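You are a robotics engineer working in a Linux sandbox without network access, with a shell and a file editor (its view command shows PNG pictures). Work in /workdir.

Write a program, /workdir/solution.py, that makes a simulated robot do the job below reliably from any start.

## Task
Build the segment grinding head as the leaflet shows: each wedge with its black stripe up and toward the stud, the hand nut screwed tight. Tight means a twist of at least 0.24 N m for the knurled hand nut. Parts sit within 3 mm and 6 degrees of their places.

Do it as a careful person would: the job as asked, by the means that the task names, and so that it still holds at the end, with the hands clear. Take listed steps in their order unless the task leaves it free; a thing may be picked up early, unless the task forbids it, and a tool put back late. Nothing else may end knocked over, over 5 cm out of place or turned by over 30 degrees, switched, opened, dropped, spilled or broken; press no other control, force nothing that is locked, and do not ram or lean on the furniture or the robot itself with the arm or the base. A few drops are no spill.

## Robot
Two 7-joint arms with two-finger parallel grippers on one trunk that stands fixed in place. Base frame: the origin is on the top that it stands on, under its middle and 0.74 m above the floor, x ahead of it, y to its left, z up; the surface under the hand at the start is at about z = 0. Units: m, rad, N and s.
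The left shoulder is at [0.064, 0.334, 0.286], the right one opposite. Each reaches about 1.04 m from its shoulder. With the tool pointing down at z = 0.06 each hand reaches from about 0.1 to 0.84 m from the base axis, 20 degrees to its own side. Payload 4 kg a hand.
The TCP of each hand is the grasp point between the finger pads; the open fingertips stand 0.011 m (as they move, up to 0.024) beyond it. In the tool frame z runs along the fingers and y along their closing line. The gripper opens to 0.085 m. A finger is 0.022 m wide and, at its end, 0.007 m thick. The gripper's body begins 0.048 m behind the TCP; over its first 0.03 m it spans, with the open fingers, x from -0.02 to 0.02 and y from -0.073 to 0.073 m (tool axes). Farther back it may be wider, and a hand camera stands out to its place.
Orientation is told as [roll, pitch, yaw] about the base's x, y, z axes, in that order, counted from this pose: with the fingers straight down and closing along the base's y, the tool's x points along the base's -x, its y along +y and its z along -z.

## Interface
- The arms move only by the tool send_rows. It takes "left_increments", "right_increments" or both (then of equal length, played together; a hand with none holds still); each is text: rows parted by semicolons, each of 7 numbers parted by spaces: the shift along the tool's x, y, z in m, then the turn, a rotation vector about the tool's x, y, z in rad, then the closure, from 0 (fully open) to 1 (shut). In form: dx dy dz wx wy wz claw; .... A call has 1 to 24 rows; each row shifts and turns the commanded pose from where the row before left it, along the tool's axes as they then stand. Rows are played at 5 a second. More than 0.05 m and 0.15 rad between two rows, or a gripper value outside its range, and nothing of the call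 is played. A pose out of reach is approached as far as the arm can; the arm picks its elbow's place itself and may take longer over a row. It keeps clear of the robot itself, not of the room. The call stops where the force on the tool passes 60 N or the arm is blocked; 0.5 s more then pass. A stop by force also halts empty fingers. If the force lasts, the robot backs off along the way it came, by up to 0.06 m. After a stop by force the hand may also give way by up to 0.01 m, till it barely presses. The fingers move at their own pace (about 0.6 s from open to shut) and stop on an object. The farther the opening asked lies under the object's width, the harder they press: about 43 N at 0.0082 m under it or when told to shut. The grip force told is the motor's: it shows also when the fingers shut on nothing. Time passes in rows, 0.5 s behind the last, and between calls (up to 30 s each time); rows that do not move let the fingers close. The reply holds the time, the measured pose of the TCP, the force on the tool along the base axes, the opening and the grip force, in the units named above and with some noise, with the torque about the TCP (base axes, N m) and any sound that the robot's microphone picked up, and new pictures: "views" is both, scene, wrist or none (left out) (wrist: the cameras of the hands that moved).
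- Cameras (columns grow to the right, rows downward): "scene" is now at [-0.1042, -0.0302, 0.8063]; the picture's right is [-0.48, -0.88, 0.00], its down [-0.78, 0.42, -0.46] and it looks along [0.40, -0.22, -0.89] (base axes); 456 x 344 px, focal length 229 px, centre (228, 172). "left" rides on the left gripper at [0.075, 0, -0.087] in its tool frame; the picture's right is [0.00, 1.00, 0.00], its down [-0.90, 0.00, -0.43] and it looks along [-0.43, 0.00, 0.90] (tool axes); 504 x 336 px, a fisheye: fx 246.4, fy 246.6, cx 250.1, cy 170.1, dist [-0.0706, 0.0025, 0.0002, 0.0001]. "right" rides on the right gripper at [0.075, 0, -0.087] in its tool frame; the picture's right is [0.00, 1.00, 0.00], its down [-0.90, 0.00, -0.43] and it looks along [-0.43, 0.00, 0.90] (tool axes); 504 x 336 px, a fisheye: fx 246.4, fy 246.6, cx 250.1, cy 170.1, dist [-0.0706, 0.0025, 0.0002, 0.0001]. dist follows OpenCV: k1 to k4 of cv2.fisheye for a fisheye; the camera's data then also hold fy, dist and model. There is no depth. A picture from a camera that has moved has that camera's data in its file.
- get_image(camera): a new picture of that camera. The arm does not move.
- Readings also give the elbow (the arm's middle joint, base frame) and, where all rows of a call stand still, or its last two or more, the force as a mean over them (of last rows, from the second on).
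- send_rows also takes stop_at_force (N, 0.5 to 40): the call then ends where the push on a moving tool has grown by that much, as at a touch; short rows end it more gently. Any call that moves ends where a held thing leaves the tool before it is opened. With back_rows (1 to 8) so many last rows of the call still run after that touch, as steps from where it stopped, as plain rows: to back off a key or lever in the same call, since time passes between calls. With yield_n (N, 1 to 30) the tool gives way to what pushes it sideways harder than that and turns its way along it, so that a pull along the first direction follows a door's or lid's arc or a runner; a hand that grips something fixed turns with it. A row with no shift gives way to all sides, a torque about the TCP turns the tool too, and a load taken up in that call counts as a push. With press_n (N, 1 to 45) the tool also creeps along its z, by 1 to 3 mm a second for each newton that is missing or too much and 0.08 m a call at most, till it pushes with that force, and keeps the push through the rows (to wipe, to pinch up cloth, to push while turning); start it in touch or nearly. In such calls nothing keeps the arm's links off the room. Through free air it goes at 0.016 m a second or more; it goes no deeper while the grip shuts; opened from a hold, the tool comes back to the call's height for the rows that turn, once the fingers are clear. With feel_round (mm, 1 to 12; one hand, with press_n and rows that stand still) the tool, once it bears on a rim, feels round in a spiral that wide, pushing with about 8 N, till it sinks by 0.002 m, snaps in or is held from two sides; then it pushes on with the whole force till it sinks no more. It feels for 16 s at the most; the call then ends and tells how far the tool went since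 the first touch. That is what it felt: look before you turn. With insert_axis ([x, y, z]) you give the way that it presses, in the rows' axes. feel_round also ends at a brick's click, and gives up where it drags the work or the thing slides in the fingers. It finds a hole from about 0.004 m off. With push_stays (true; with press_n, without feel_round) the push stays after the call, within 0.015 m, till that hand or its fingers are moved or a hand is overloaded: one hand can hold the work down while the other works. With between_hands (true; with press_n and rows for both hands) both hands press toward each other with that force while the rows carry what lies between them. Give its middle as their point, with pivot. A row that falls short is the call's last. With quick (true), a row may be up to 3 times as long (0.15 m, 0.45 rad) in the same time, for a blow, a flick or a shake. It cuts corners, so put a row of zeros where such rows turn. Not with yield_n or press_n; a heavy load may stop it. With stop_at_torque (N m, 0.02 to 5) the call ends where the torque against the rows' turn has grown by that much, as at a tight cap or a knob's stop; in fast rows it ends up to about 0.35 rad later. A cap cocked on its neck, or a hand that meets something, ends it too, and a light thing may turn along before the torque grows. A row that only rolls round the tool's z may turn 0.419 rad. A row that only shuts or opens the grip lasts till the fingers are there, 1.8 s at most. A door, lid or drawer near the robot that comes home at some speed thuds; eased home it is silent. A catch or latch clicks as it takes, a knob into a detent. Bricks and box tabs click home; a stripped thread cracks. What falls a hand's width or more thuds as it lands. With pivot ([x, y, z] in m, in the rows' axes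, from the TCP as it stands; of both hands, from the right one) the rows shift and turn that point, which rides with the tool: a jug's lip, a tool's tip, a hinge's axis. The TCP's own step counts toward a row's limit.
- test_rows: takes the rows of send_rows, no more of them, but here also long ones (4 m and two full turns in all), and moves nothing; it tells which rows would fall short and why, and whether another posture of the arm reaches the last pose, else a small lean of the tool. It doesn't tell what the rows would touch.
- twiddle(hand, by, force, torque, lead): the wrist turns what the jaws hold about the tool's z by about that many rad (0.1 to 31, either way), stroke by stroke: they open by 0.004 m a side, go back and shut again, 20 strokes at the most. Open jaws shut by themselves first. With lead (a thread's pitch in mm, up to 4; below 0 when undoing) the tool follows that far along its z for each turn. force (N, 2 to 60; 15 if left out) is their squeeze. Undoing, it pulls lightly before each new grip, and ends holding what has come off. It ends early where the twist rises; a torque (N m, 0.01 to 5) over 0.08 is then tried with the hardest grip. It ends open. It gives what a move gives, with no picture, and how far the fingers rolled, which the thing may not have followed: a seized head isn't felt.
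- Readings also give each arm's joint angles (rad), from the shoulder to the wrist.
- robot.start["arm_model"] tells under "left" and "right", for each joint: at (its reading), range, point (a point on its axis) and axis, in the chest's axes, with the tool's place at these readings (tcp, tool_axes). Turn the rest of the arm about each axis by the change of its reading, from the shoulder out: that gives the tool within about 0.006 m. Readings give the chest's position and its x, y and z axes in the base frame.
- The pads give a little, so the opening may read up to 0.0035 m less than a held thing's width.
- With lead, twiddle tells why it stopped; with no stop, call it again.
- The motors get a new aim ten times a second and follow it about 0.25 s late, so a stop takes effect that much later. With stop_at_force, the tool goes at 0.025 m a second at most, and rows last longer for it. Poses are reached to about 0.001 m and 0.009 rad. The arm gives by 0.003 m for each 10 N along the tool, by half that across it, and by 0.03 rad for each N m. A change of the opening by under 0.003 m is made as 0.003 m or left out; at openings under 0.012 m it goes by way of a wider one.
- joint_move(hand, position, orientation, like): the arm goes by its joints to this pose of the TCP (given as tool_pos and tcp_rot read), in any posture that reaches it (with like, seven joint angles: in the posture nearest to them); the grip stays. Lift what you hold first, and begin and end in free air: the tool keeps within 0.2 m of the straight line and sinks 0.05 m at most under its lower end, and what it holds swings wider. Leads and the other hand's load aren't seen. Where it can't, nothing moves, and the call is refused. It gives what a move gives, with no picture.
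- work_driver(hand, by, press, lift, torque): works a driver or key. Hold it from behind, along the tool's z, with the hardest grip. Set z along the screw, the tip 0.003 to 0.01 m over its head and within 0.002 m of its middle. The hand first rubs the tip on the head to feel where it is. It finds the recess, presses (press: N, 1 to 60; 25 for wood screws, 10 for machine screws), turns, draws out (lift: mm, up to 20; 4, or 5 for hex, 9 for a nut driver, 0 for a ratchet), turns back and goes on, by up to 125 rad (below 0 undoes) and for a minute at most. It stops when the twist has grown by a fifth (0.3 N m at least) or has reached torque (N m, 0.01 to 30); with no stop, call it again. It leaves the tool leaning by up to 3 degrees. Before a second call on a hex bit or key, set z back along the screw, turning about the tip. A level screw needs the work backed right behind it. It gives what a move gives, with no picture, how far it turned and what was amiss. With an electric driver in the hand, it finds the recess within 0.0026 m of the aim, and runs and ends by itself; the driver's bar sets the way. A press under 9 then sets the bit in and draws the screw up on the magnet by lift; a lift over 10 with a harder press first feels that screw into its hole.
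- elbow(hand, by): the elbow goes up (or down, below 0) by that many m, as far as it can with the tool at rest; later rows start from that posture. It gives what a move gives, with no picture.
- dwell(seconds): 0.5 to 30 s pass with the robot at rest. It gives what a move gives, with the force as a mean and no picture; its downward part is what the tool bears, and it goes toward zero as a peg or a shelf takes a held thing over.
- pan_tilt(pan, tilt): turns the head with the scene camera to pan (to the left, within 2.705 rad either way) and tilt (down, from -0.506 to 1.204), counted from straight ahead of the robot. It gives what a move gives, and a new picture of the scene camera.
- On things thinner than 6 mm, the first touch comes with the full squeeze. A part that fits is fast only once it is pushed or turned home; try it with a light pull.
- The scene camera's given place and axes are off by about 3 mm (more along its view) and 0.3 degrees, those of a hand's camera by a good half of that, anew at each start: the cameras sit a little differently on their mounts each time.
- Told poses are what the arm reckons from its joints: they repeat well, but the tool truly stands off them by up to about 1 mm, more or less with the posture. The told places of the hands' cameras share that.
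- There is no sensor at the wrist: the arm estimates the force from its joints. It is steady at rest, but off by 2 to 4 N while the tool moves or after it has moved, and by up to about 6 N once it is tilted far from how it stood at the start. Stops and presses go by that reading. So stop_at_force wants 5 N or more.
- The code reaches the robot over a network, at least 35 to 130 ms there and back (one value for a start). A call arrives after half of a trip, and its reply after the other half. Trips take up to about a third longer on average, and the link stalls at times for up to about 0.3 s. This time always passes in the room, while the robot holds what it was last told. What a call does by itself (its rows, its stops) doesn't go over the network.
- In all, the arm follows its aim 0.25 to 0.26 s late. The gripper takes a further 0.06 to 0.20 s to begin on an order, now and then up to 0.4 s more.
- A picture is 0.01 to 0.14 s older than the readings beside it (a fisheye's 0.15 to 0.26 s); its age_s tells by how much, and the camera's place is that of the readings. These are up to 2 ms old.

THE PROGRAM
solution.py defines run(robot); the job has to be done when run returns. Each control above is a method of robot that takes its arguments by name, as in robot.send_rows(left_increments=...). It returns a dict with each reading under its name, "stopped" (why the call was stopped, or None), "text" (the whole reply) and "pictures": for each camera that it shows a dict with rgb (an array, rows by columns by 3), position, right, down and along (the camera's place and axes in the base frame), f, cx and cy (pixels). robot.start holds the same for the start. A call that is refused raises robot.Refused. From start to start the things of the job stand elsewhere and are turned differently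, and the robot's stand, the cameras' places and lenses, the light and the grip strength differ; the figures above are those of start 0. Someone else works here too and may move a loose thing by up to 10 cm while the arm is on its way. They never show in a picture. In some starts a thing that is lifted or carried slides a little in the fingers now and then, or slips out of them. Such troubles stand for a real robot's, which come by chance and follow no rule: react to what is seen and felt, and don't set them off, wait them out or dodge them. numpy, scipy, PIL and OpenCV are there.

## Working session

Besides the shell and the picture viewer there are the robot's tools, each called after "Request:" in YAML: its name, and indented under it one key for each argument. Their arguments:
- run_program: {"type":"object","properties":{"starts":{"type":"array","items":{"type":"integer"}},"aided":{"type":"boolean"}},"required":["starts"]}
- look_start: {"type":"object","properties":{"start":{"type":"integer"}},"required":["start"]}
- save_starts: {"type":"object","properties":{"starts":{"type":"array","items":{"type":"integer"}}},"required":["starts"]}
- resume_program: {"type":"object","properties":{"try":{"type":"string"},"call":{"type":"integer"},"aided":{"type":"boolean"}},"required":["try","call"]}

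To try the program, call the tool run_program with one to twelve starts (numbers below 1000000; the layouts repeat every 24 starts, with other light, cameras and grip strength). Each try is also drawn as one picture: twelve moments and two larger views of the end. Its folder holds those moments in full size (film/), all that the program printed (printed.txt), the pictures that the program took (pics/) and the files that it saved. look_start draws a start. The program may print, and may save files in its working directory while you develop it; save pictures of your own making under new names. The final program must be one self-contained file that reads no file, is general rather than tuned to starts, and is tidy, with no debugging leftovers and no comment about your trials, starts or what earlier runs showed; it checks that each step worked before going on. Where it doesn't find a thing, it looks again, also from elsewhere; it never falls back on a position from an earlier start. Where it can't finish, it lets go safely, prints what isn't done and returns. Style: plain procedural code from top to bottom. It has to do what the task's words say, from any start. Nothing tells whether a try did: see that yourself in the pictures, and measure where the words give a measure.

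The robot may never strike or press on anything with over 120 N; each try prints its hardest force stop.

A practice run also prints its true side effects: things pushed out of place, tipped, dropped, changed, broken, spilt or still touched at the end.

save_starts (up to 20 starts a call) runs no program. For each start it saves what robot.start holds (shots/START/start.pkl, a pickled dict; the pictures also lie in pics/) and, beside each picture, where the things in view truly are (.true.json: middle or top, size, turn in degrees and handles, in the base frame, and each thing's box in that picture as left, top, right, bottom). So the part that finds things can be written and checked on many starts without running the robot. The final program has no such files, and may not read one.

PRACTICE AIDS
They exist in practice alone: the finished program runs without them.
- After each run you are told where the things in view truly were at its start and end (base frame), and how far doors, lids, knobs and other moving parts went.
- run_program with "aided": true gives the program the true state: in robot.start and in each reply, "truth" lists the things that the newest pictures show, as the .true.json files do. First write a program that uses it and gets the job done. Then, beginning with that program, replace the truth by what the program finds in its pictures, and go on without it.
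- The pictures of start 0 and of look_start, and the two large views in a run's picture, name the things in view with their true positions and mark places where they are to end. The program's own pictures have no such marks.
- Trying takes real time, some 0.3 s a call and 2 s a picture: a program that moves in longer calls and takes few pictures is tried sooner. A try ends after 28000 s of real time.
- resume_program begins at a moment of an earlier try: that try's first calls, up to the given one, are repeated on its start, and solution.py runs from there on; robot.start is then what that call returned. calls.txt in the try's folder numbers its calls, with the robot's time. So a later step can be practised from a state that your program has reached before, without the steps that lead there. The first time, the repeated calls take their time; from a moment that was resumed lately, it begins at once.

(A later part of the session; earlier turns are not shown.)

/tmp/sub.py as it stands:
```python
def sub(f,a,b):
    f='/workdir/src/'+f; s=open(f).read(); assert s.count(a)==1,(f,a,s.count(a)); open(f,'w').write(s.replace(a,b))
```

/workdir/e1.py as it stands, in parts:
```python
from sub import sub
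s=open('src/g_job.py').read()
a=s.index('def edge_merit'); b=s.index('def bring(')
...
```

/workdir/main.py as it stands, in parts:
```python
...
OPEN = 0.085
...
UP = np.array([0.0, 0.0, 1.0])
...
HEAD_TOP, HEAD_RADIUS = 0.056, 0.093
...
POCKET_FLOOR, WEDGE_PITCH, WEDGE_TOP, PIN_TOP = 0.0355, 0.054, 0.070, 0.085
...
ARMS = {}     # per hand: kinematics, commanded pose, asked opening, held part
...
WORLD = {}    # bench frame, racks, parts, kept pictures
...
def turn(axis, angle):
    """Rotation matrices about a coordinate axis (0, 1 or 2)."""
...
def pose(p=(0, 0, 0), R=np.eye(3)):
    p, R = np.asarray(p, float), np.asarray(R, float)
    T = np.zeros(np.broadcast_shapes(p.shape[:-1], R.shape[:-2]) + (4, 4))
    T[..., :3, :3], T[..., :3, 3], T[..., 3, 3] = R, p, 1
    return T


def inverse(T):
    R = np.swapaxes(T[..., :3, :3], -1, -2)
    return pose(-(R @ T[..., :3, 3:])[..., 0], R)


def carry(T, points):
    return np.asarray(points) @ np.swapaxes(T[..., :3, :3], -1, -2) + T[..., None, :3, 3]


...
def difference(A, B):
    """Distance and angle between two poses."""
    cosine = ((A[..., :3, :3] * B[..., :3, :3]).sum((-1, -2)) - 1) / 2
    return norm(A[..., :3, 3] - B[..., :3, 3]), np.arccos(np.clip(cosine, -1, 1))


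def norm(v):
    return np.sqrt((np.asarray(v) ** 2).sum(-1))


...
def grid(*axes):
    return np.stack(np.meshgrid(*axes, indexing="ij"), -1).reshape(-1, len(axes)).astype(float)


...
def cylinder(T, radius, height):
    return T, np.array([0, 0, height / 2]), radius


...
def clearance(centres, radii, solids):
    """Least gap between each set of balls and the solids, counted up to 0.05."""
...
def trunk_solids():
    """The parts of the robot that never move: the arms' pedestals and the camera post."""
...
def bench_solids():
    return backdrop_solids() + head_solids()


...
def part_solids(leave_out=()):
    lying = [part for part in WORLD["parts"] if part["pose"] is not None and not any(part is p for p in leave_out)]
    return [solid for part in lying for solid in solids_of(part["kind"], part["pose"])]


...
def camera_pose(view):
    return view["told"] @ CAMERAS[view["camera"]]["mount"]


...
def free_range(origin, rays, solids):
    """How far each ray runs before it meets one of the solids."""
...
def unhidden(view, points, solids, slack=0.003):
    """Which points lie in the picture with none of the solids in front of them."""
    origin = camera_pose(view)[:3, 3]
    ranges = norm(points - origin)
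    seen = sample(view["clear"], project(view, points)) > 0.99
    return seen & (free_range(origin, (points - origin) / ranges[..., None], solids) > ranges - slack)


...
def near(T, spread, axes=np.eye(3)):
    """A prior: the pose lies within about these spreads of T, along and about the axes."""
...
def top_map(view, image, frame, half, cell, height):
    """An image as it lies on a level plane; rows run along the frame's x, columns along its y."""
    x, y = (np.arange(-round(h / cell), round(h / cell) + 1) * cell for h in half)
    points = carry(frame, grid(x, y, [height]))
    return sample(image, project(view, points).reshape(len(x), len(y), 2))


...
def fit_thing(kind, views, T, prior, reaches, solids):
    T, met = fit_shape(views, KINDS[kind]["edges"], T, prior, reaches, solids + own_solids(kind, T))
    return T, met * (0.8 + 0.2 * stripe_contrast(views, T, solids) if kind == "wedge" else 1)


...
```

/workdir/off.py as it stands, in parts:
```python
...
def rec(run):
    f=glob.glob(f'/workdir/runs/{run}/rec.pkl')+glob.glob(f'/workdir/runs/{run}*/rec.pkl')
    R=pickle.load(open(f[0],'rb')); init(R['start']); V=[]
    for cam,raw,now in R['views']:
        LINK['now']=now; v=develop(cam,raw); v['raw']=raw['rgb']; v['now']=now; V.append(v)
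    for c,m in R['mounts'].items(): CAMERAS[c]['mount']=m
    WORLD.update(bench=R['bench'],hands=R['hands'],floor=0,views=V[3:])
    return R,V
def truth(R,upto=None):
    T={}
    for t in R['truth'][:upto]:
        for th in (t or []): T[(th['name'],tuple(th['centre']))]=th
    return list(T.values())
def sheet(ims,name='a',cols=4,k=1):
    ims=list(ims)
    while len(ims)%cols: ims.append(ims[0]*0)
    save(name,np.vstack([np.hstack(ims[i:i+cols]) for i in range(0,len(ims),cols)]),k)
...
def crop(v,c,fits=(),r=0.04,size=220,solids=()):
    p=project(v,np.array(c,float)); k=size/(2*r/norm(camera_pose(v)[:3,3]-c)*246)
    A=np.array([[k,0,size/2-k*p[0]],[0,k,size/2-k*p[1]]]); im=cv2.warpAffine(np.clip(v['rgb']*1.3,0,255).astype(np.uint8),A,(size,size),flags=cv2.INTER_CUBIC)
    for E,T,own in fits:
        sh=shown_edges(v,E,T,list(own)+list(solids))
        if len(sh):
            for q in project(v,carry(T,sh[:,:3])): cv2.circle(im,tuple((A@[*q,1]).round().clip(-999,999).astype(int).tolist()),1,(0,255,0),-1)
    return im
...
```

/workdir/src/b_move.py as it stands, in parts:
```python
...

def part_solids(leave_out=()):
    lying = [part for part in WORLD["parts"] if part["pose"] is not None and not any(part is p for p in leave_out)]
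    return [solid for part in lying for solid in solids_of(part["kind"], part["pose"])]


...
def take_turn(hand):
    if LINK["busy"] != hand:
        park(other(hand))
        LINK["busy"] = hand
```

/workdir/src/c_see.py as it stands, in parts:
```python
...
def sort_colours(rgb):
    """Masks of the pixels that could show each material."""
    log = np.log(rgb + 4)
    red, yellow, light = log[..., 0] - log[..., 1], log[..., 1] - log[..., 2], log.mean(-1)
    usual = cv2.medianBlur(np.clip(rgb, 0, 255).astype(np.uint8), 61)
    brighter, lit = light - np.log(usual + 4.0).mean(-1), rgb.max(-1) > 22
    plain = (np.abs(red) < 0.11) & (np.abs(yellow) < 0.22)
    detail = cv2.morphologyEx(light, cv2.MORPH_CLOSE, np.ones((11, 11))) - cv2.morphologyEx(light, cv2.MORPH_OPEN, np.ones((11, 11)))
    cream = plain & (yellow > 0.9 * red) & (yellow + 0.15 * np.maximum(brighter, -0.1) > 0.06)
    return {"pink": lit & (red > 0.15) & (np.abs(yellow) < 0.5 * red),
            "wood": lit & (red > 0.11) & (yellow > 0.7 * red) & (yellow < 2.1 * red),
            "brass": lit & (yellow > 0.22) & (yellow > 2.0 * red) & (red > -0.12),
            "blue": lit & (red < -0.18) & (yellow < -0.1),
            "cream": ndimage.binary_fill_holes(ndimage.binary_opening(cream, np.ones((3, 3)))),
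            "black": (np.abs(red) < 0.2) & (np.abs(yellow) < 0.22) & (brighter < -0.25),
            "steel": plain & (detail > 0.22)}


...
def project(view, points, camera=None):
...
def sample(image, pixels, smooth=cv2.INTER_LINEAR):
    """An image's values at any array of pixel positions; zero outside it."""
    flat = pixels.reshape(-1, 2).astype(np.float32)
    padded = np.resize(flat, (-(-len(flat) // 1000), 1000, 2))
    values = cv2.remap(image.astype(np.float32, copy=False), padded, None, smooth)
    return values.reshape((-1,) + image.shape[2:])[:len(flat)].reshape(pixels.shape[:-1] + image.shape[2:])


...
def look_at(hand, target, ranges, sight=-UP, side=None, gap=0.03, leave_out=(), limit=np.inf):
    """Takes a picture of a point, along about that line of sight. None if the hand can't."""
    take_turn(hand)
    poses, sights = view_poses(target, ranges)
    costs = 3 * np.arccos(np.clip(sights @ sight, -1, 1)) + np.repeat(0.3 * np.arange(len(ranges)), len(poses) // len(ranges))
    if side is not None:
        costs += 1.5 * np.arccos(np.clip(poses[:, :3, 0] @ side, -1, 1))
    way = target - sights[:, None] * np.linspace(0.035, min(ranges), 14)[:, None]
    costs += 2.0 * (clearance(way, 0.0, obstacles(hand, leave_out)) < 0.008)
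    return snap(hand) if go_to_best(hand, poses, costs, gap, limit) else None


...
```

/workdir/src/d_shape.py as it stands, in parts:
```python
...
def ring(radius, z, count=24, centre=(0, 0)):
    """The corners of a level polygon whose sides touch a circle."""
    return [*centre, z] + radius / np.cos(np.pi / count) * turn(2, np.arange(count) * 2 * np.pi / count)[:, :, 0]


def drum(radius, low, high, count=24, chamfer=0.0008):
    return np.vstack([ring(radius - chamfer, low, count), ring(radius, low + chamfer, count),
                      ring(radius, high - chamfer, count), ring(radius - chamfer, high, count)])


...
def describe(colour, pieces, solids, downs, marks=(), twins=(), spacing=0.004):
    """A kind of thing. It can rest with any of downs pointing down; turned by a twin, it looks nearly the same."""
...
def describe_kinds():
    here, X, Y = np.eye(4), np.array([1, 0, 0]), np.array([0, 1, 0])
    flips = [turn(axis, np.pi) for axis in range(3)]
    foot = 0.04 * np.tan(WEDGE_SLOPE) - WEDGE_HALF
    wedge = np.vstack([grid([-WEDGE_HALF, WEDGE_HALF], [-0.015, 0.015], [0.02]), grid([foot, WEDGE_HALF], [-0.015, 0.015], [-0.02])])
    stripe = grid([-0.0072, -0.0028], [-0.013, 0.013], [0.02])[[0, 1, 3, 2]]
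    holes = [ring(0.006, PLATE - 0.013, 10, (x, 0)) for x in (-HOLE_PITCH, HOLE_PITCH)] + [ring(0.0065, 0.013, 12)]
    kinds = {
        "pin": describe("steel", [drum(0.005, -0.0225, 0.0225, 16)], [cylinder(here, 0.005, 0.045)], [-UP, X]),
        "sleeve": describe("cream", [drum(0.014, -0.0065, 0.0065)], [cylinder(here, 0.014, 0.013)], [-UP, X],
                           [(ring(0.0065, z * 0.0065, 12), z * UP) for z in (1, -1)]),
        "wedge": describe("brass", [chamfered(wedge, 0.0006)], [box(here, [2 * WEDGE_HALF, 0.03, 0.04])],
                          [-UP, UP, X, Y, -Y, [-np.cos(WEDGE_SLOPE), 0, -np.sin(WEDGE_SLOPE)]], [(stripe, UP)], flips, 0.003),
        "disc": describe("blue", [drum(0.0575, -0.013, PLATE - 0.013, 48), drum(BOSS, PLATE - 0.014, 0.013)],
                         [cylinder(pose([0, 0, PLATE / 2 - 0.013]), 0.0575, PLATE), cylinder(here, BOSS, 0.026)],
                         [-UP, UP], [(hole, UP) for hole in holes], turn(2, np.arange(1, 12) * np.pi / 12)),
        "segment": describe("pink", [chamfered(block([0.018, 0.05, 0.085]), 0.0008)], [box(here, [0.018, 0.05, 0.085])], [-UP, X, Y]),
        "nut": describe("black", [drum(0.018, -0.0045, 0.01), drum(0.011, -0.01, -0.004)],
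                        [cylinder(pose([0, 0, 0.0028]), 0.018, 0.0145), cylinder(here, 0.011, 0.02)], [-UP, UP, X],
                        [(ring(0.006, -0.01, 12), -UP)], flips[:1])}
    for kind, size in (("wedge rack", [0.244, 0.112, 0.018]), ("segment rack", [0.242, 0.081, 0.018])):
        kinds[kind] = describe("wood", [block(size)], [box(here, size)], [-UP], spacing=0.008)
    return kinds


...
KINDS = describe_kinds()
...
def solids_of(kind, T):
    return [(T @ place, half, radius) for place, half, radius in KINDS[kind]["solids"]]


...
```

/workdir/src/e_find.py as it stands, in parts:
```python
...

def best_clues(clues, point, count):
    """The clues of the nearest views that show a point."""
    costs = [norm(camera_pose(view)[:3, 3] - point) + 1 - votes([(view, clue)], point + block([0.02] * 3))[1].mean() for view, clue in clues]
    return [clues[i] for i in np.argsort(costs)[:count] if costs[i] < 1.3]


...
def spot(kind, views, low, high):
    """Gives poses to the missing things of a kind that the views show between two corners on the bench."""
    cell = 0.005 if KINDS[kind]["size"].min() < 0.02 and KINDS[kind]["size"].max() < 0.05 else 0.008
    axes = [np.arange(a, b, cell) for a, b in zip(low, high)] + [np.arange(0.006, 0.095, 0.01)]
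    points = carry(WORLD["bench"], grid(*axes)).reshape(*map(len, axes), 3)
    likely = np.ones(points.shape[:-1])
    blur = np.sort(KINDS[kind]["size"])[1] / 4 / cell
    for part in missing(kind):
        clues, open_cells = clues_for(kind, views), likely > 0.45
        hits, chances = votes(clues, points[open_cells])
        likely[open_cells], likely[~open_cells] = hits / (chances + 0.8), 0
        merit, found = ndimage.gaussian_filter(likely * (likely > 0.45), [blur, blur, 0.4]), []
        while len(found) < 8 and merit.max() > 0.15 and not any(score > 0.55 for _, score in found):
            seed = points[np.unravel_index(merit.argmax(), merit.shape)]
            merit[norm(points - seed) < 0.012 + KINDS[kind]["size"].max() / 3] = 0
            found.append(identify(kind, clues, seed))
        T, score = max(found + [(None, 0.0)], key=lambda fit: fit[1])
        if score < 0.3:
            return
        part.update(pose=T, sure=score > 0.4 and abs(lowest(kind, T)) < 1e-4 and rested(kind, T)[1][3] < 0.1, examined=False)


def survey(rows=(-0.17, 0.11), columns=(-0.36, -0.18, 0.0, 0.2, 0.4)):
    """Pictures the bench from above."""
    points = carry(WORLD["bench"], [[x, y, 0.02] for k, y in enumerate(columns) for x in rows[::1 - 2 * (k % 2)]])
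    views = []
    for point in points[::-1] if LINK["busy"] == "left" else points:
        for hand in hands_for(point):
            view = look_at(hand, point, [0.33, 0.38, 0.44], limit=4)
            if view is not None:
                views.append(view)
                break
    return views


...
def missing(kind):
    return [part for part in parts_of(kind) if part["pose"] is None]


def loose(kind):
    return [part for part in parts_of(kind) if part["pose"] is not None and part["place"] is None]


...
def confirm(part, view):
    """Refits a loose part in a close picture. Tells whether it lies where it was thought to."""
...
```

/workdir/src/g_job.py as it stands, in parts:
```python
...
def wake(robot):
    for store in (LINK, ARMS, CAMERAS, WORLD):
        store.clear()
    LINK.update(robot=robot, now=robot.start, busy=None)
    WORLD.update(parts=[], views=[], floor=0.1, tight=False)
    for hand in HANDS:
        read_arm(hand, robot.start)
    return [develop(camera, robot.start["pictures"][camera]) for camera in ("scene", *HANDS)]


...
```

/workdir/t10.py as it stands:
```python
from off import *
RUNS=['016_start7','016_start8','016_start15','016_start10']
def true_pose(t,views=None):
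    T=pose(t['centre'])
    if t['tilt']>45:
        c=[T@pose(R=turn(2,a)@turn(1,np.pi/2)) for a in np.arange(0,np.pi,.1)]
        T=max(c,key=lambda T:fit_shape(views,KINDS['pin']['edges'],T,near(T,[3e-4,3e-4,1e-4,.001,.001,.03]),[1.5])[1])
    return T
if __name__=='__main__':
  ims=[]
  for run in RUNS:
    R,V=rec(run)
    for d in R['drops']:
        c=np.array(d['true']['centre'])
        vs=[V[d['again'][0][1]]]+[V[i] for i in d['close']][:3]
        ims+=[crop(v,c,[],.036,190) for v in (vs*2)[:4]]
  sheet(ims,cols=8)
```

View /workdir/view/a.png

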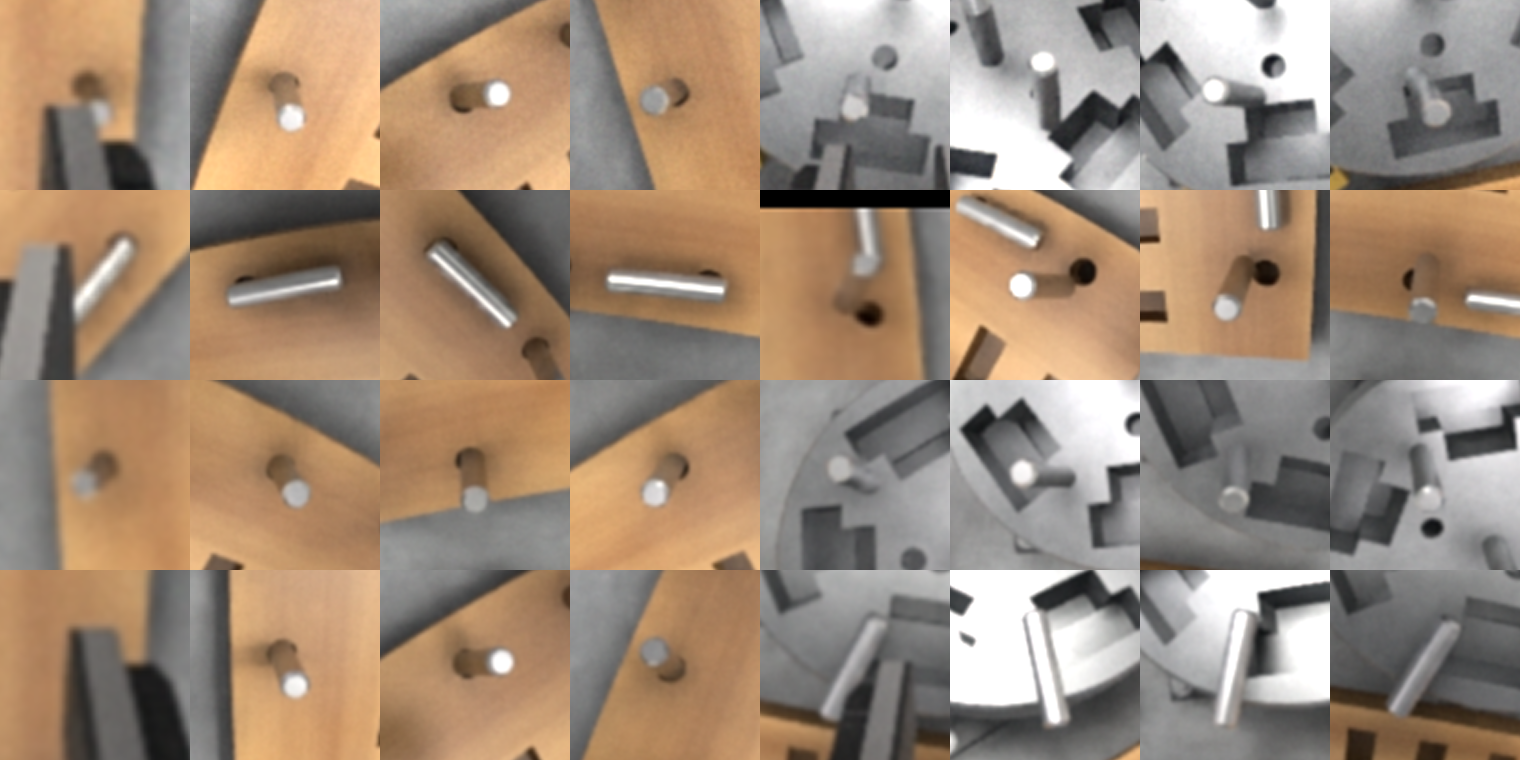

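```bash
cd /workdir; cat > pinfind.py <<'E'
from main import *
def edge_field(views, frame, half, cell, height, solids):
    """On a level plane: the edges that the views agree on, as complex numbers of twice their angle."""
    total, weight = 0, 0.3
    x, y = (np.arange(-round(h / cell), round(h / cell) + 1) * cell for h in half)
    coarse = carry(frame, grid(x[::4], y[::4], [height]))
    for view in views:
        seen = unhidden(view, coarse, solids + view["arms"]) * np.clip(0.3 / norm(coarse - camera_pose(view)[:3, 3]), 0, 1.5) ** 4
        if seen.any():
            seen = cv2.resize(cv2.erode(seen.reshape(len(x[::4]), -1), np.ones((3, 3))), (len(y), len(x)))
            log = top_map(view, np.log(view["rgb"] + 20), frame, half, cell, height)
            slope = cv2.Sobel(log, cv2.CV_32F, 0, 1) + 1j * cv2.Sobel(log, cv2.CV_32F, 1, 0)
            total, weight = total + seen * (slope ** 2).mean(-1) / ((np.abs(slope) ** 2).mean(-1) + EPS ** 2), weight + seen
    return total / weight + np.zeros((len(x), len(y)))
EPS=0.15
def outline_match(field, sides, cell):
    """How well each place of an edge field shows all the sides (points, normals) of an outline."""
    scores = []
    for points, normals in sides:
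        cells, stamp = np.round(points[:, :2] / cell).astype(int) + 25, np.zeros((51, 51), complex)
        np.add.at(stamp, (cells[:, 0], cells[:, 1]), (normals[:, 0] + 1j * normals[:, 1]) ** 2 / len(points))
        scores.append(sum(cv2.filter2D(part(field).astype(np.float32), -1, part(stamp)) for part in (np.real, np.imag)))
    return np.prod(np.clip(scores, 0.02, 1), 0) ** (1 / len(sides))

def pin_guesses(views, low, high):
    cell, frame = 0.001, WORLD["bench"] @ pose([*(np.add(low, high) / 2), 0])
    half = np.subtract(high, low) / 2
    solids = trunk_solids() + bench_solids() + part_solids()
    circle = turn(2, np.arange(32) * np.pi / 16)[:, :, 0]
    cap = [(RC * arc, arc) for arc in circle.reshape(4, 8, 3)]
    along, across = np.linspace(-0.02, 0.02, 41), np.linspace(-0.003, 0.003, 7)
    bar = [(grid(along, [s * RS], [0]), np.tile([0, 1, 0], (41, 1))) for s in (1, -1)]
    bar += [(grid([s * 0.0225], across, [0]), np.tile([1, 0, 0], (7, 1))) for s in (1, -1)]
    standing = [(np.eye(3), cap)]
    lying = [(R @ turn(1, np.pi / 2), [(p @ R.T, n @ R.T) for p, n in bar]) for R in turn(2, np.arange(30) * np.pi / 30)]
    guesses = []
    for heights, above, ways in (((0.045, 0.051, 0.063, 0.0805, PIN_TOP, HEAD_TOP + 0.045), 0.0225, standing), ((0.005, 0.023, HEAD_TOP + 0.005), 0, lying)):
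        for height in heights:
            field = edge_field(views, frame, half, cell, height, solids)
            scores = np.array([outline_match(field, sides, cell) for _, sides in ways])
            best = scores.max(0)
            for i, j in np.argwhere((best == ndimage.maximum_filter(best, 15)) & (best > 0.1)):
                guesses.append((best[i, j], frame @ pose([*((np.array([i, j]) - np.array(best.shape) // 2) * cell), height - above], ways[scores[:, i, j].argmax()][0])))
    return sorted(guesses, key=lambda guess: -guess[0])
RC,RS=0.005,0.005
E
cat > t11.py <<'E'
from t10 import *
import pinfind as P
for run in RUNS:
    R,V=rec(run)
    for d in R['drops']:
        WORLD['parts']=[p for p in d['parts'] if p['kind']!='pin']; m=carry(inverse(WORLD['bench']),d['pt'][None])[0,:2]
        for name in ('wide','close'):
            t=time.time(); G=P.pin_guesses([V[i] for i in d[name]],m-.12,m+.12)
            def f(s,T):
                e=min([norm(T[:3,3]-t['centre']) for t in d['all']]); return '%.2f%s%.0f%s'%(s,'s' if T[2,2]>.9 else 'l',T[2,3]*1000,'*%.1f'%(e*1000) if e<.004 else '~' if e<.015 else '')
            print(run,name,len(d[name]),d['true']['centre'][2],d['true']['tilt'],'%.1fs'%(time.time()-t),' '.join(f(*g) for g in G[:8]))
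E
python t11.py
```

```text
016_start7 wide 3 0.029 0 7.5s 0.75s29*1.0 0.73s29*1.1 0.58s23~ 0.58s23~ 0.49s79 0.47s79 0.46s41~ 0.44s58
016_start7 close 3 0.029 0 7.0s 0.92s41 0.81s29*1.2 0.75s29*0.9 0.68s23~ 0.67s79 0.64s23~ 0.62s79 0.61l23
016_start7 wide 3 0.079 0 5.8s 0.64s41 0.64l23 0.62s23 0.62s23 0.61s29 0.60s29 0.59l23 0.58l61
016_start7 close 3 0.079 0 5.5s 0.70l23 0.60s23 0.55l61 0.54l23 0.52l61 0.51l23 0.51s41 0.50l61
016_start8 wide 3 0.023 90 5.6s 0.77s28*1.0 0.64s58 0.57s62 0.55l61 0.49s62 0.47s58 0.47l23*0.5 0.40s28~
016_start8 close 3 0.023 90 5.4s 0.63l23*0.9 0.62s28*0.9 0.56s40 0.55l61 0.51s40 0.51s62 0.49s28 0.49s22
016_start8 wide 3 0.041 0 8.1s 0.75s40*1.0 0.51l23*2.1 0.44l61 0.44s28 0.41s22 0.37s78 0.35l61 0.35l61
016_start8 close 3 0.041 0 6.3s 0.76s40*1.0 0.70s40 0.56s58 0.54l23*1.7 0.52s62 0.50l23 0.46s78 0.45l61
016_start15 wide 3 0.029 0 6.1s 0.81s28*0.7 0.70s28*0.7 0.58s22~ 0.57s22~ 0.56s58 0.55s62 0.50s40~ 0.46s22
016_start15 close 3 0.029 0 6.0s 0.74s28*0.7 0.61s28*0.7 0.58s22~ 0.53s40 0.50s22~ 0.49s40 0.46s62 0.45l61
016_start15 wide 3 0.079 0 6.6s 0.70s22 0.69s40 0.65s28 0.61s62 0.59s58 0.59s62 0.58s40 0.56l61
016_start15 close 3 0.079 0 6.5s 0.76s78 0.71s62 0.64s78*0.9 0.59s22 0.58l61 0.57s62 0.57s78 0.55s28
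016_start10 wide 3 0.029 0 5.9s 0.84s29*1.0 0.80s29*1.0 0.65s79 0.58s63 0.55s58 0.54s41 0.54s41 0.51s29
016_start10 close 3 0.029 0 8.3s 0.84s29*1.0 0.83s29*1.0 0.59l61 0.58s23 0.57s29 0.52s79 0.51l23 0.50s23
016_start10 wide 3 0.061 90 8.1s 0.76s41 0.66s58 0.62l23 0.60s41 0.58l61 0.57s23 0.56l23 0.55s29
016_start10 close 3 0.061 90 5.9s 0.79s41 0.68l23 0.60s79 0.56l23 0.54l23 0.54l23 0.53l61 0.52l61*0.9
```

```bash
cd /workdir; cat > pinfind.py <<'E'
from main import *
def edge_field(views, frame, half, height, solids):
    """On a level plane, in cells of a millimetre: the edges that the views agree on, as complex numbers of twice their angle."""
    x, y = (np.arange(-round(h / 0.001), round(h / 0.001) + 1) * 0.001 for h in half)
    coarse = carry(frame, grid(x[::4], y[::4], [height]))
    total, weight = np.zeros((len(x), len(y)), np.complex64), 0
    for view in views:
        seen = unhidden(view, coarse, solids + view["arms"]) * np.clip(0.36 / norm(coarse - camera_pose(view)[:3, 3]), 0, 1) ** 4
        if seen.any():
            seen = cv2.resize(seen.reshape(len(x[::4]), -1), (len(y), len(x)))
            log = top_map(view, np.log(view["rgb"] + 20), frame, half, 0.001, height)
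            slope = cv2.Sobel(log, cv2.CV_32F, 0, 1) + 1j * cv2.Sobel(log, cv2.CV_32F, 1, 0)
            total += seen * (slope ** 2).mean(-1) / ((np.abs(slope) ** 2).mean(-1) + EPS ** 2)
            weight = weight + seen
    return total / np.maximum(weight, 2.5)
EPS=0.15
def outline_match(field, sides):
    """How well each place of an edge field shows all the sides (points, normals) of an outline."""
    scores = []
    for points, normals in sides:
        cells, stamp = np.round(points[:, :2] / 0.001).astype(int) + 25, np.zeros((51, 51), complex)
        np.add.at(stamp, (cells[:, 0], cells[:, 1]), (normals[:, 0] + 1j * normals[:, 1]) ** 2 / len(points))
        scores.append(sum(cv2.filter2D(part(field).astype(np.float32), -1, part(stamp)) for part in (np.real, np.imag)))
    return np.prod(np.clip(scores, 0.02, 1), 0) ** (1 / len(sides))

def pin_guesses(views, low, high):
    frame, half = WORLD["bench"] @ pose([*(np.add(low, high) / 2), 0]), np.subtract(high, low) / 2
    solids = trunk_solids() + bench_solids() + part_solids()
    circle = turn(2, np.arange(32) * np.pi / 16)[:, :, 0]
    cap = [(RC * arc, arc) for arc in circle.reshape(4, 8, 3)]
    along, across = np.linspace(-0.02, 0.02, 41), np.linspace(-0.003, 0.003, 7)
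    bar = [(grid(along, [s * RS], [0]), np.tile([0, 1, 0], (41, 1))) for s in (1, -1)]
    bar += [(grid([s * 0.0225], across, [0]), np.tile([1, 0, 0], (7, 1))) for s in (1, -1)]
    standing = [(np.eye(3), cap)]
    lying = [(R @ turn(1, np.pi / 2), [(p @ R.T, n @ R.T) for p, n in bar]) for R in turn(2, np.arange(36) * np.pi / 36)]
    guesses = []
    for ground, sunk in ((0, [0]), (0.018, [0, 0.012]), (HEAD_TOP, [0, HEAD_TOP + 0.045 - PIN_TOP, HEAD_TOP - POCKET_FLOOR])):
        for height, above, ways in [(ground + 0.005, 0, lying)] + [(ground + 0.045 - depth, 0.0225, standing) for depth in sunk]:
            field = edge_field(views, frame, half, height, solids)
            scores = np.array([outline_match(field, sides) for _, sides in ways])
            best = scores.max(0)
            for i, j in np.argwhere((best == ndimage.maximum_filter(best, 15)) & (best > 0.1)):
                T = frame @ pose([*((np.array([i, j]) - np.array(best.shape) // 2) * 0.001), height - above], ways[scores[:, i, j].argmax()][0])
                if abs(1 - min(1, free_range(T[:3, 3] * [1, 1, 0] + UP, -UP[None], solids)[0]) - ground) < 0.004:
                    guesses.append((best[i, j], T))
    return sorted(guesses, key=lambda guess: -guess[0])
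RC,RS=0.005,0.005
E
python t11.py
```

```text
016_start7 wide 3 0.029 0 7.3s 0.77s29*1.0 0.75s29*1.1 0.42l23 0.40l23 0.34l23 0.33s41~ 0.33l23 0.33s41
016_start7 close 3 0.029 0 8.0s 0.83s29*1.2 0.76s29*0.9 0.43l23 0.38l23 0.37l23 0.33s41~ 0.32s41~ 0.31l23
016_start7 wide 3 0.079 0 7.0s 0.70l23 0.60l23 0.55s79*1.2 0.53l23 0.49l23 0.48s58 0.47l23 0.46l61
016_start7 close 3 0.079 0 7.0s 0.49l23 0.49s79*1.9 0.47l61 0.46l61 0.45l23 0.45l23 0.43l61 0.41l23
016_start8 wide 3 0.023 90 6.3s 0.79s28*1.0 0.49l23*0.5 0.42l23 0.39l23 0.37l23 0.34l23 0.33l23 0.32l23
016_start8 close 3 0.023 90 6.4s 0.68l23*0.9 0.63s28*0.9 0.48l23 0.44l23 0.38l23 0.36s40 0.34s28 0.33l23
016_start8 wide 3 0.041 0 6.1s 0.77s40*1.0 0.55l23*2.1 0.42s28 0.40l23 0.35l23 0.33l23 0.30s28 0.30l23
016_start8 close 3 0.041 0 6.3s 0.77s40*1.0 0.56l23*1.7 0.41l23 0.37s28 0.36l23 0.35s28~ 0.33s28~ 0.33s28
016_start15 wide 3 0.029 0 5.9s 0.82s28*0.7 0.72s28*0.7 0.41l23 0.38s40~ 0.38l23 0.37s40~ 0.37l23 0.36s22
016_start15 close 3 0.029 0 6.2s 0.75s28*0.7 0.63s28*0.7 0.50l23 0.39l23 0.39s40 0.36s40 0.35s40~ 0.34l23
016_start15 wide 3 0.079 0 7.0s 0.59l61 0.55s78*0.8 0.49l61 0.46s58 0.42s78 0.40s78 0.39s62 0.38s78
016_start15 close 3 0.079 0 8.4s 0.65s78*0.9 0.47l61 0.46s58 0.46s78~ 0.43l61 0.40l61 0.39l61 0.37s62
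016_start10 wide 3 0.029 0 7.0s 0.84s29*1.0 0.83s29*1.0 0.44l23 0.42l23 0.37l23 0.35l23 0.35s23 0.33s23
016_start10 close 3 0.029 0 10.1s 0.86s29*1.0 0.85s29*1.0 0.46l23 0.40l23 0.33l23 0.33l23 0.32s23 0.32s23
016_start10 wide 3 0.061 90 8.3s 0.51l61 0.49l61*1.7 0.48l23 0.44l61 0.41s63 0.40s79 0.39l61 0.39s79
016_start10 close 3 0.061 90 6.0s 0.68l23 0.51l61*0.9 0.46l23 0.42l61 0.41l61 0.39l23 0.39s29 0.39l23
```

```bash
cd /workdir; python - <<'E'
s=open('pinfind.py').read()
a=s.index('def outline_match'); b=s.index('    guesses = []')
s=s[:a]+'''def outline_match(field, sides):
    """How well each place of an edge field shows all the sides (points, normal) of an outline."""
    (rows, columns), padded, score = field.shape, np.pad(field, 25), 1
    for points, normal in sides:
        across = (padded * complex(normal[0], -normal[1]) ** 2).real
        score = score * np.clip(sum(across[i:i + rows, j:j + columns] for i, j in np.round(points[:, :2] / 0.001).astype(int) + 25) / len(points), 0.05, 1)
    return score ** (1 / len(sides))

def pin_guesses(views, low, high):
    frame, half = WORLD["bench"] @ pose([*(np.add(low, high) / 2), 0]), np.subtract(high, low) / 2
    solids = trunk_solids() + bench_solids() + part_solids()
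    arc = grid([RC - 0.0001], [-0.001, 0, 0.001], [0])
    standing = [(np.eye(3), [(arc @ R.T, R[:, 0]) for R in turn(2, np.arange(8) * np.pi / 4)])]
    bar = [(grid(np.linspace(-0.02, 0.02, 15), [s * RS], [0]), 1) for s in (1, -1)]
    bar += [(grid([s * 0.0225], np.linspace(-0.003, 0.003, 5), [0]), 0) for s in (1, -1)]
    lying = [(R @ turn(1, np.pi / 2), [(points @ R.T, R[:, axis]) for points, axis in bar]) for R in turn(2, np.arange(36) * np.pi / 36)]
'''+s[b:]
open('pinfind.py','w').write(s)
E
cat > t11.py <<'E'
from t10 import *
import pinfind as P
def plainness(views,T,solids):
    pts=carry(T,grid([0],[0],[.0225] if T[2,2]>.9 else np.linspace(-.018,.018,7))); r=[]
    for v in views:
        c=np.log(sample(v['rgb'],project(v,pts))+4); ok=unhidden(v,pts,solids)
        r+=list(((abs(c[:,0]-c[:,1])<.13)&(abs(c[:,1]-c[:,2])<.2))[ok])
    return np.mean(r) if r else 0
ims=[]
for run in RUNS:
    R,V=rec(run)
    for d in R['drops']:
        WORLD['parts']=[p for p in d['parts'] if p['kind']!='pin']; m=carry(inverse(WORLD['bench']),d['pt'][None])[0,:2]
        S=trunk_solids()+bench_solids()+part_solids()
        for name in ('wide','close'):
            vs=[V[i] for i in d[name]]
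            t=time.time(); G=P.pin_guesses(vs,m-.12,m+.12); t=time.time()-t
            G=[g for g in G if plainness(vs,g[1],S)>.6][:6]
            def f(s,T):
                T,met=fit_thing('pin',vs,T,near(T,[.002,.002,.001,.03,.03,.1]),[2,1.5,1.5],S)
                e=min([norm(T[:3,3]-t['centre']) for t in d['all']]); return '%.2f/%.2f%s%.0f%s'%(s,met,'s' if T[2,2]>.9 else 'l',T[2,3]*1000,'*%.1f'%(e*1000) if e<.004 else '~' if e<.015 else '')
            print(run[4:],name,d['true']['centre'][2],d['true']['tilt'],'%.1fs'%t,' '.join(f(*g) for g in G))
    for k in R['kept']:
        if k['tag']=='pick': ims.append(crop(k['view'],k['T'][:3,3]+.01*UP,[(KINDS['pin']['edges'],k['T'],[])],.02,300,solids=S))
sheet(ims,cols=4)
E
python t11.py
```

```text
start7 wide 0.029 0 1.6s 0.77/0.57s28*1.3 0.73/0.57s27*1.8 0.36/0.38s41~ 0.29/0.30s40~ 0.27/0.34l5 0.26/0.35l5
start7 close 0.029 0 1.1s 0.84/0.54s28*1.4 0.75/0.58s28*1.4 0.28/0.30l5 0.24/0.48l4 0.23/0.29s40 0.22/0.30s40
start7 wide 0.079 0 1.2s 0.60/0.59s77*1.8 0.46/0.34s58 0.44/0.37l61 0.40/0.30s58 0.38/0.26s58 0.37/0.41l61
start7 close 0.079 0 1.4s 0.57/0.44s78*1.3 0.49/0.29l61 0.46/0.36l61 0.42/0.29l60 0.37/0.31l61 0.36/0.34s58
start8 wide 0.023 90 1.1s 0.79/0.59s28*1.3 0.48/0.59l22*1.7 0.31/0.32s39~ 0.31/0.42l23~ 0.28/0.32s40~ 0.22/0.39l5
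start8 close 0.023 90 1.3s 0.68/0.50l22*1.8 0.67/0.54s28*1.2 0.31/0.18s40 0.30/0.31l22~ 0.24/0.22s28 0.22/0.17s41
start8 wide 0.041 0 1.0s 0.79/0.64s40*1.0 0.53/0.53l23*1.3 0.35/0.29s29 0.30/0.40l23 0.29/0.44l5 0.21/0.30s40
start8 close 0.041 0 1.0s 0.75/0.57s40*0.9 0.56/0.42l22*2.6 0.31/0.20s29 0.29/0.27l23~ 0.24/0.30l5 0.20/0.18s22
start15 wide 0.029 0 1.2s 0.82/0.54s27*1.9 0.70/0.54s28*1.6 0.36/0.32s41~ 0.35/0.26s40~ 0.34/0.20s22 0.31/0.26s22
start15 close 0.029 0 1.4s 0.79/0.53s28*1.3 0.61/0.49s27*2.1 0.33/0.16s40~ 0.31/0.18s40~ 0.30/0.09s23 0.27/0.12s22
start15 wide 0.079 0 1.7s 0.59/0.43l61 0.53/0.49s78*1.5 0.47/0.46l61 0.42/0.24s58 0.38/0.14s63 0.38/0.11s79
start15 close 0.079 0 1.2s 0.64/0.53s78*1.3 0.46/0.30s78~ 0.45/0.37l61 0.42/0.35l61 0.38/0.30l61 0.38/0.31l60
start10 wide 0.029 0 1.4s 0.83/0.56s28*1.8 0.83/0.58s28*1.4 0.32/0.24s22 0.32/0.18s23 0.28/0.18s40~ 0.27/0.24s41~
start10 close 0.029 0 1.1s 0.89/0.55s28*0.8 0.85/0.50s28*1.6 0.32/0.15s41 0.30/0.11s23 0.28/0.15s23 0.27/0.18s22
start10 wide 0.061 90 1.2s 0.50/0.40l61 0.47/0.53l61*1.3 0.42/0.37l60 0.40/0.32l61 0.39/0.18s63 0.37/0.22s58
start10 close 0.061 90 1.2s 0.53/0.60l61*0.8 0.42/0.26l61 0.41/0.26l60 0.37/0.42l61 0.36/0.24l61~ 0.34/0.17s63
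```

View /workdir/view/a.png

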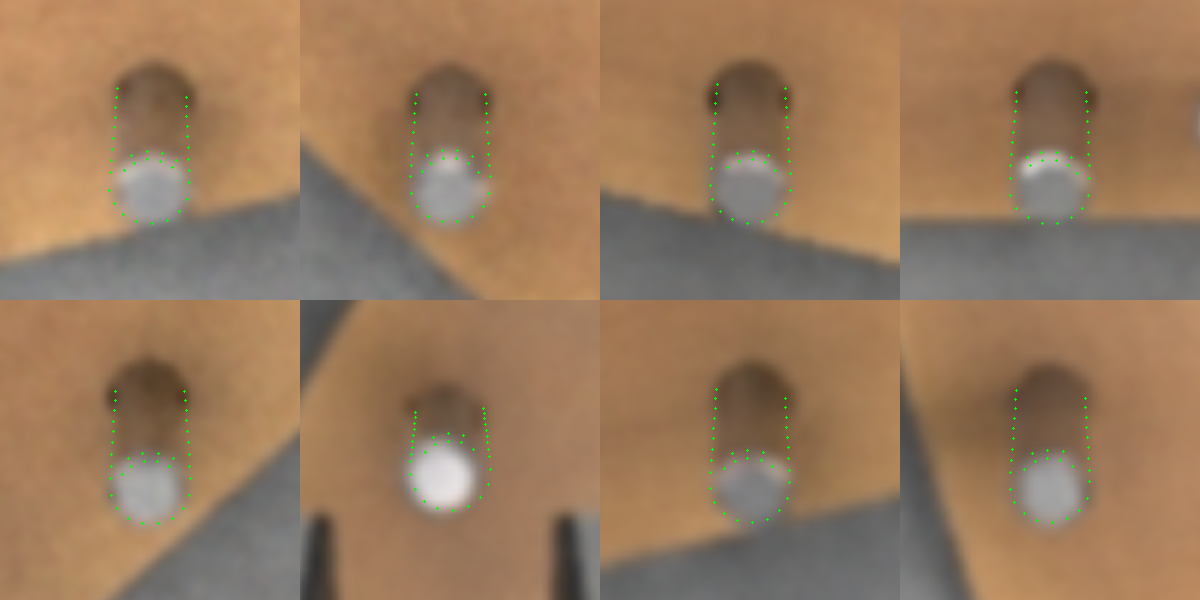

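```bash
cd /workdir; cat > e2.py <<'E'
from sub import sub
sub('d_shape.py','''"pin": describe("steel", [drum(0.005, -0.0225, 0.0225, 16)], [cylinder(here, 0.005, 0.045)], [-UP, X]),''',
'''"pin": describe("grey", [np.vstack([ring(0.0046, z, 20) for z in (-0.0223, 0.0223)])], [cylinder(here, 0.005, 0.045)],
                        [-UP, X], spacing=0.007),''')
sub('c_see.py','''    detail = cv2.morphologyEx(light, cv2.MORPH_CLOSE, np.ones((11, 11))) - cv2.morphologyEx(light, cv2.MORPH_OPEN, np.ones((11, 11)))
''','')
sub('c_see.py','''"steel": plain & (detail > 0.22)}''','''"grey": plain}''')
sub('e_find.py','''def survey(rows''','''def edge_field(views, frame, half, height, solids):
    """The edges on a level plane that the views agree on, per millimetre, as complex numbers of twice their angle."""
    x, y = (np.arange(-round(h / 0.001), round(h / 0.001) + 1) * 0.001 for h in half)
    coarse = carry(frame, grid(x[::4], y[::4], [height]))
    total, weight = np.zeros((len(x), len(y)), np.complex64), 0
    for view in views:
        seen = unhidden(view, coarse, solids + view["arms"]) * np.clip(0.38 / norm(coarse - camera_pose(view)[:3, 3]), 0, 1) ** 4
        if seen.max() > 0.3:
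            seen = cv2.resize(seen.reshape(len(x[::4]), -1), (len(y), len(x)))
            log = top_map(view, np.log(view["rgb"] + 20), frame, half, 0.001, height)
            slope = cv2.Sobel(log, cv2.CV_32F, 0, 1) + 1j * cv2.Sobel(log, cv2.CV_32F, 1, 0)
            total += seen * (slope ** 2).mean(-1) / ((np.abs(slope) ** 2).mean(-1) + 0.15 ** 2)
            weight = weight + seen
    return total / np.maximum(weight, 2.5)


def outline_match(field, sides):
    """How well each place of an edge field shows all the sides (points, normal) of an outline."""
    (rows, columns), padded, score = field.shape, np.pad(field, 25), 1
    for points, normal in sides:
        across = (padded * complex(normal[0], -normal[1]) ** 2).real
        met = sum(across[i:i + rows, j:j + columns] for i, j in np.round(points[:, :2] / 0.001).astype(int) + 25)
        score = score * np.clip(met / len(points), 0.05, 1)
    return score ** (1 / len(sides))


def guess_pins(views, low, high, solids):
    """Pins mirror what is round them. Standing ones are told by their round end, lying ones by their outline."""
    frame, half = WORLD["bench"] @ pose([*(np.add(low, high) / 2), 0]), np.subtract(high, low) / 2
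    arc = grid([0.0046], [-0.001, 0, 0.001], [0])
    standing = [(np.eye(3), [(arc @ R.T, R[:, 0]) for R in turn(2, np.arange(8) * np.pi / 4)])]
    bar = [(grid(np.linspace(-0.02, 0.02, 15), [side * 0.005], [0]), 1) for side in (1, -1)]
    bar += [(grid([side * 0.0222], np.linspace(-0.003, 0.003, 5), [0]), 0) for side in (1, -1)]
    lying = [(R @ turn(1, np.pi / 2), [(points @ R.T, R[:, axis]) for points, axis in bar]) for R in turn(2, np.arange(36) * np.pi / 36)]
    guesses = []
    for ground, holes in ((0, []), (0.018, [0.006]), (HEAD_TOP, [PIN_TOP - 0.045, POCKET_FLOOR])):
        for middle, height, ways in [(ground + 0.005, 0, lying)] + [(foot + 0.0225, 0.0225, standing) for foot in [ground, *holes]]:
            field = edge_field(views, frame, half, middle + height, solids)
            scores = np.array([outline_match(field, sides) for _, sides in ways])
            best = scores.max(0)
            for cell in np.argwhere((best == ndimage.maximum_filter(best, 15)) & (best > 0.25)):
                T = frame @ pose([*((cell - np.array(best.shape) // 2) * 0.001), middle], ways[scores[:, cell[0], cell[1]].argmax()][0])
                drop = free_range(T[:3, 3] * [1, 1, 0] + UP, -UP[None], solids)[0]
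                if abs(1 - min(drop, 1) - ground) < 0.004:
                    guesses.append((best[tuple(cell)], T))
    return sorted(guesses, key=lambda guess: -guess[0])


def find_pins(views, low, high):
    """The poses of pins between two corners on the bench, and how credible each is; the best first."""
    solids, found = trunk_solids() + bench_solids() + part_solids(), []
    for score, T in guess_pins(views, low, high, solids)[:40]:
        some = sorted(views, key=lambda view: difference(view["told"], T)[0])[:6]
        points = carry(T, grid([0], [0], [0.0225] if T[2, 2] > 0.9 else np.linspace(-0.018, 0.018, 7)))
        grey = np.concatenate([sample(view["colours"]["grey"], project(view, points))[unhidden(view, points, solids)] for view in some])
        if grey.sum() > 0.6 * len(grey) and not refuted(T[:3, 3]):
            T, met = fit_thing("pin", some, T, near(T, [0.002, 0.002, 3e-4, 0.01, 0.01, 0.1]), [2, 1.5, 1.5], solids)
            found.append((T, score * met))
    return sorted(found, key=lambda fit: -fit[1])


def spot_pins(views, low, high):
    for T, score in find_pins(views, low, high) if missing("pin") else []:
        if missing("pin") and score > 0.15 and clearance(carry(T, KINDS["pin"]["skin"]), 0.0, solids_for(loose("pin"))) > 0:
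            missing("pin")[0].update(pose=T, sure=score > 0.35, examined=False)


def survey(rows''')
sub('e_find.py','''    """Gives poses to the missing things of a kind that the views show between two corners on the bench."""
''','''    """Gives poses to the missing things of a kind that the views show between two corners on the bench."""
    if kind == "pin":
        return spot_pins(views, low, high)
''')
sub('b_move.py','''def part_solids(leave_out=()):
    lying = [part for part in WORLD["parts"] if part["pose"] is not None and not any(part is p for p in leave_out)]
    return [solid for part in lying for solid in solids_of(part["kind"], part["pose"])]
''','''def solids_for(parts):
    return [solid for part in parts if part["pose"] is not None for solid in solids_of(part["kind"], part["pose"])]


def part_solids(leave_out=()):
    return solids_for(part for part in WORLD["parts"] if not any(part is p for p in leave_out))
''')
sub('e_find.py','''def best_clues(''','''def refuted(point):
    """Whether a close look has shown that there is no part at this point."""
    return any(norm(point - mirage) < 0.008 for mirage in WORLD["mirages"])


def best_clues(''')
sub('g_job.py','WORLD.update(parts=[], views=[],','WORLD.update(parts=[], views=[], mirages=[],')
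sub('c_see.py','''    take_turn(hand)
    poses, sights''','''    take_turn(hand)
    ARMS[hand]["opening"] = OPEN
    poses, sights''')
E
python e2.py; ./build.sh; cat > t11.py <<'E'
from t10 import *
def show(F,tr):
    def f(T,s):
        e=min([(T[:3,3]-c for c in tr)][0],key=norm); return '%.2f%s%.0f%s'%(s,'s' if T[2,2]>.9 else 'l',T[2,3]*1000,'*%s'%(e[:2]*1000).round(1) if norm(e)<.004 else '~' if norm(e)<.015 else '')
    return ' '.join(f(*g) for g in F[:4])
ims=[]
for run in RUNS:
    R,V=rec(run); WORLD['mirages']=[]
    for d in R['drops']:
        WORLD['parts']=[p for p in d['parts'] if p['kind']!='pin']; m=carry(inverse(WORLD['bench']),d['pt'][None])[0,:2]
        S=trunk_solids()+bench_solids()+part_solids()
        for name in ('wide','close'):
            vs=[V[i] for i in d[name]]
            print(run[4:],name,d['true']['centre'][2],d['true']['tilt'],show(find_pins(vs,m-.12,m+.12),[t['centre'] for t in d['all']]))
    tr=[t['centre'] for t in truth(R,R['ref'][-1]-1) if 'pin' in t['name']]
    t=time.time(); F=find_pins([V[i] for i in R['ref']],[-.34,-.48],[.3,.48]); print(' SURVEY',show(F,tr),round(time.time()-t))
    for k in R['kept']:
        if k['tag']=='pick':
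            T=min(F[:2],key=lambda f:difference(f[0],k['T'])[0])[0]; part={'kind':'pin','pose':T,'examined':False}; confirm(part,k['view']); print('   confirm',((part['pose']-T)[:3,3]*1000).round(1))
            ims.append(crop(k['view'],k['T'][:3,3]+.01*UP,[(KINDS['pin']['edges'],part['pose'],[])],.02,300,solids=S))
sheet(ims,cols=4)
E
python t11.py
```

```text
start7 wide 0.029 0 0.38s28*[0.7 0.7] 0.33s28*[0.2 1. ] 0.14s40~ 0.09l5
start7 close 0.029 0 0.43s28*[-0.1  1.4] 0.33s28*[-0.8  0.3] 0.11l5
start7 wide 0.079 0 0.32s78*[0.4 0.5] 0.16l61 0.16s58 0.15s63
start7 close 0.079 0 0.29s78*[1.3 0.2] 0.17l61 0.17l61 0.15s58
 SURVEY 0.38s28*[-0.1  2.2] 0.37s28*[0.2 2.8] 0.20l5 0.16l61 27
   confirm [-0.3 -0.3  0. ]
   confirm [-1.  -0.6 -0. ]
start8 wide 0.023 90 0.46s28*[0.6 0.5] 0.20l23*[ 1.2 -0.6] 0.13l23~ 0.09s40~
start8 close 0.023 90 0.34s28*[0.6 0.2] 0.29l23*[1.3 0.5] 0.12l23~ 0.06s40
start8 wide 0.041 0 0.49s40*[ 0.1 -0.3] 0.24l23*[1.1 0.4] 0.14l23 0.12s29
start8 close 0.041 0 0.42s40*[-0.2  0.3] 0.20l23*[ 2.  -2.2] 0.09l23~ 0.09s29
 SURVEY 0.33s28*[0.4 0.9] 0.29s28*[0.3 0.2] 0.20l5 0.19l61 24
   confirm [-0.1  0.8 -0. ]
   confirm [-0.8  0.3 -0. ]
start15 wide 0.029 0 0.38s28*[-0.2  0.8] 0.36s28*[0.1 0.4] 0.13s41~ 0.10s40~
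start15 close 0.029 0 0.37s28*[-0.2 -0.4] 0.23s28*[-1. -0.] 0.07s40~ 0.06s41~
start15 wide 0.079 0 0.27s78*[0.3 0.2] 0.23l61 0.17l61 0.13s58
start15 close 0.079 0 0.29s78*[-0.1  0.1] 0.17l61 0.13l61 0.13s63
 SURVEY 0.47s29*[-0.3 -0.3] 0.34s28*[0.1 0.3] 0.28s58 0.25s62 30
   confirm [ 1.   0.1 -0. ]
   confirm [-1.2 -0.1 -0. ]
start10 wide 0.029 0 0.48s28*[-0.4 -0.5] 0.43s28*[-1.1 -0. ] 0.06s40~ 0.05s23
start10 close 0.029 0 0.49s29*[-0.3  0.3] 0.41s28*[-1.4 -0.1] 0.07s41 0.05s23
start10 wide 0.061 90 0.22l61*[-0.7 -0.6] 0.17l61 0.14l61~ 0.14l61
start10 close 0.061 90 0.24l61*[-0.5 -0.5] 0.14l61 0.12l61~ 0.11l61
 SURVEY 0.40s28*[-0.6 -0.1] 0.30s28*[-1.4 -0.6] 0.21l5 0.19l61 25
   confirm [ 0.6  1.1 -0. ]
   confirm [-1.   0.9 -0. ]
```

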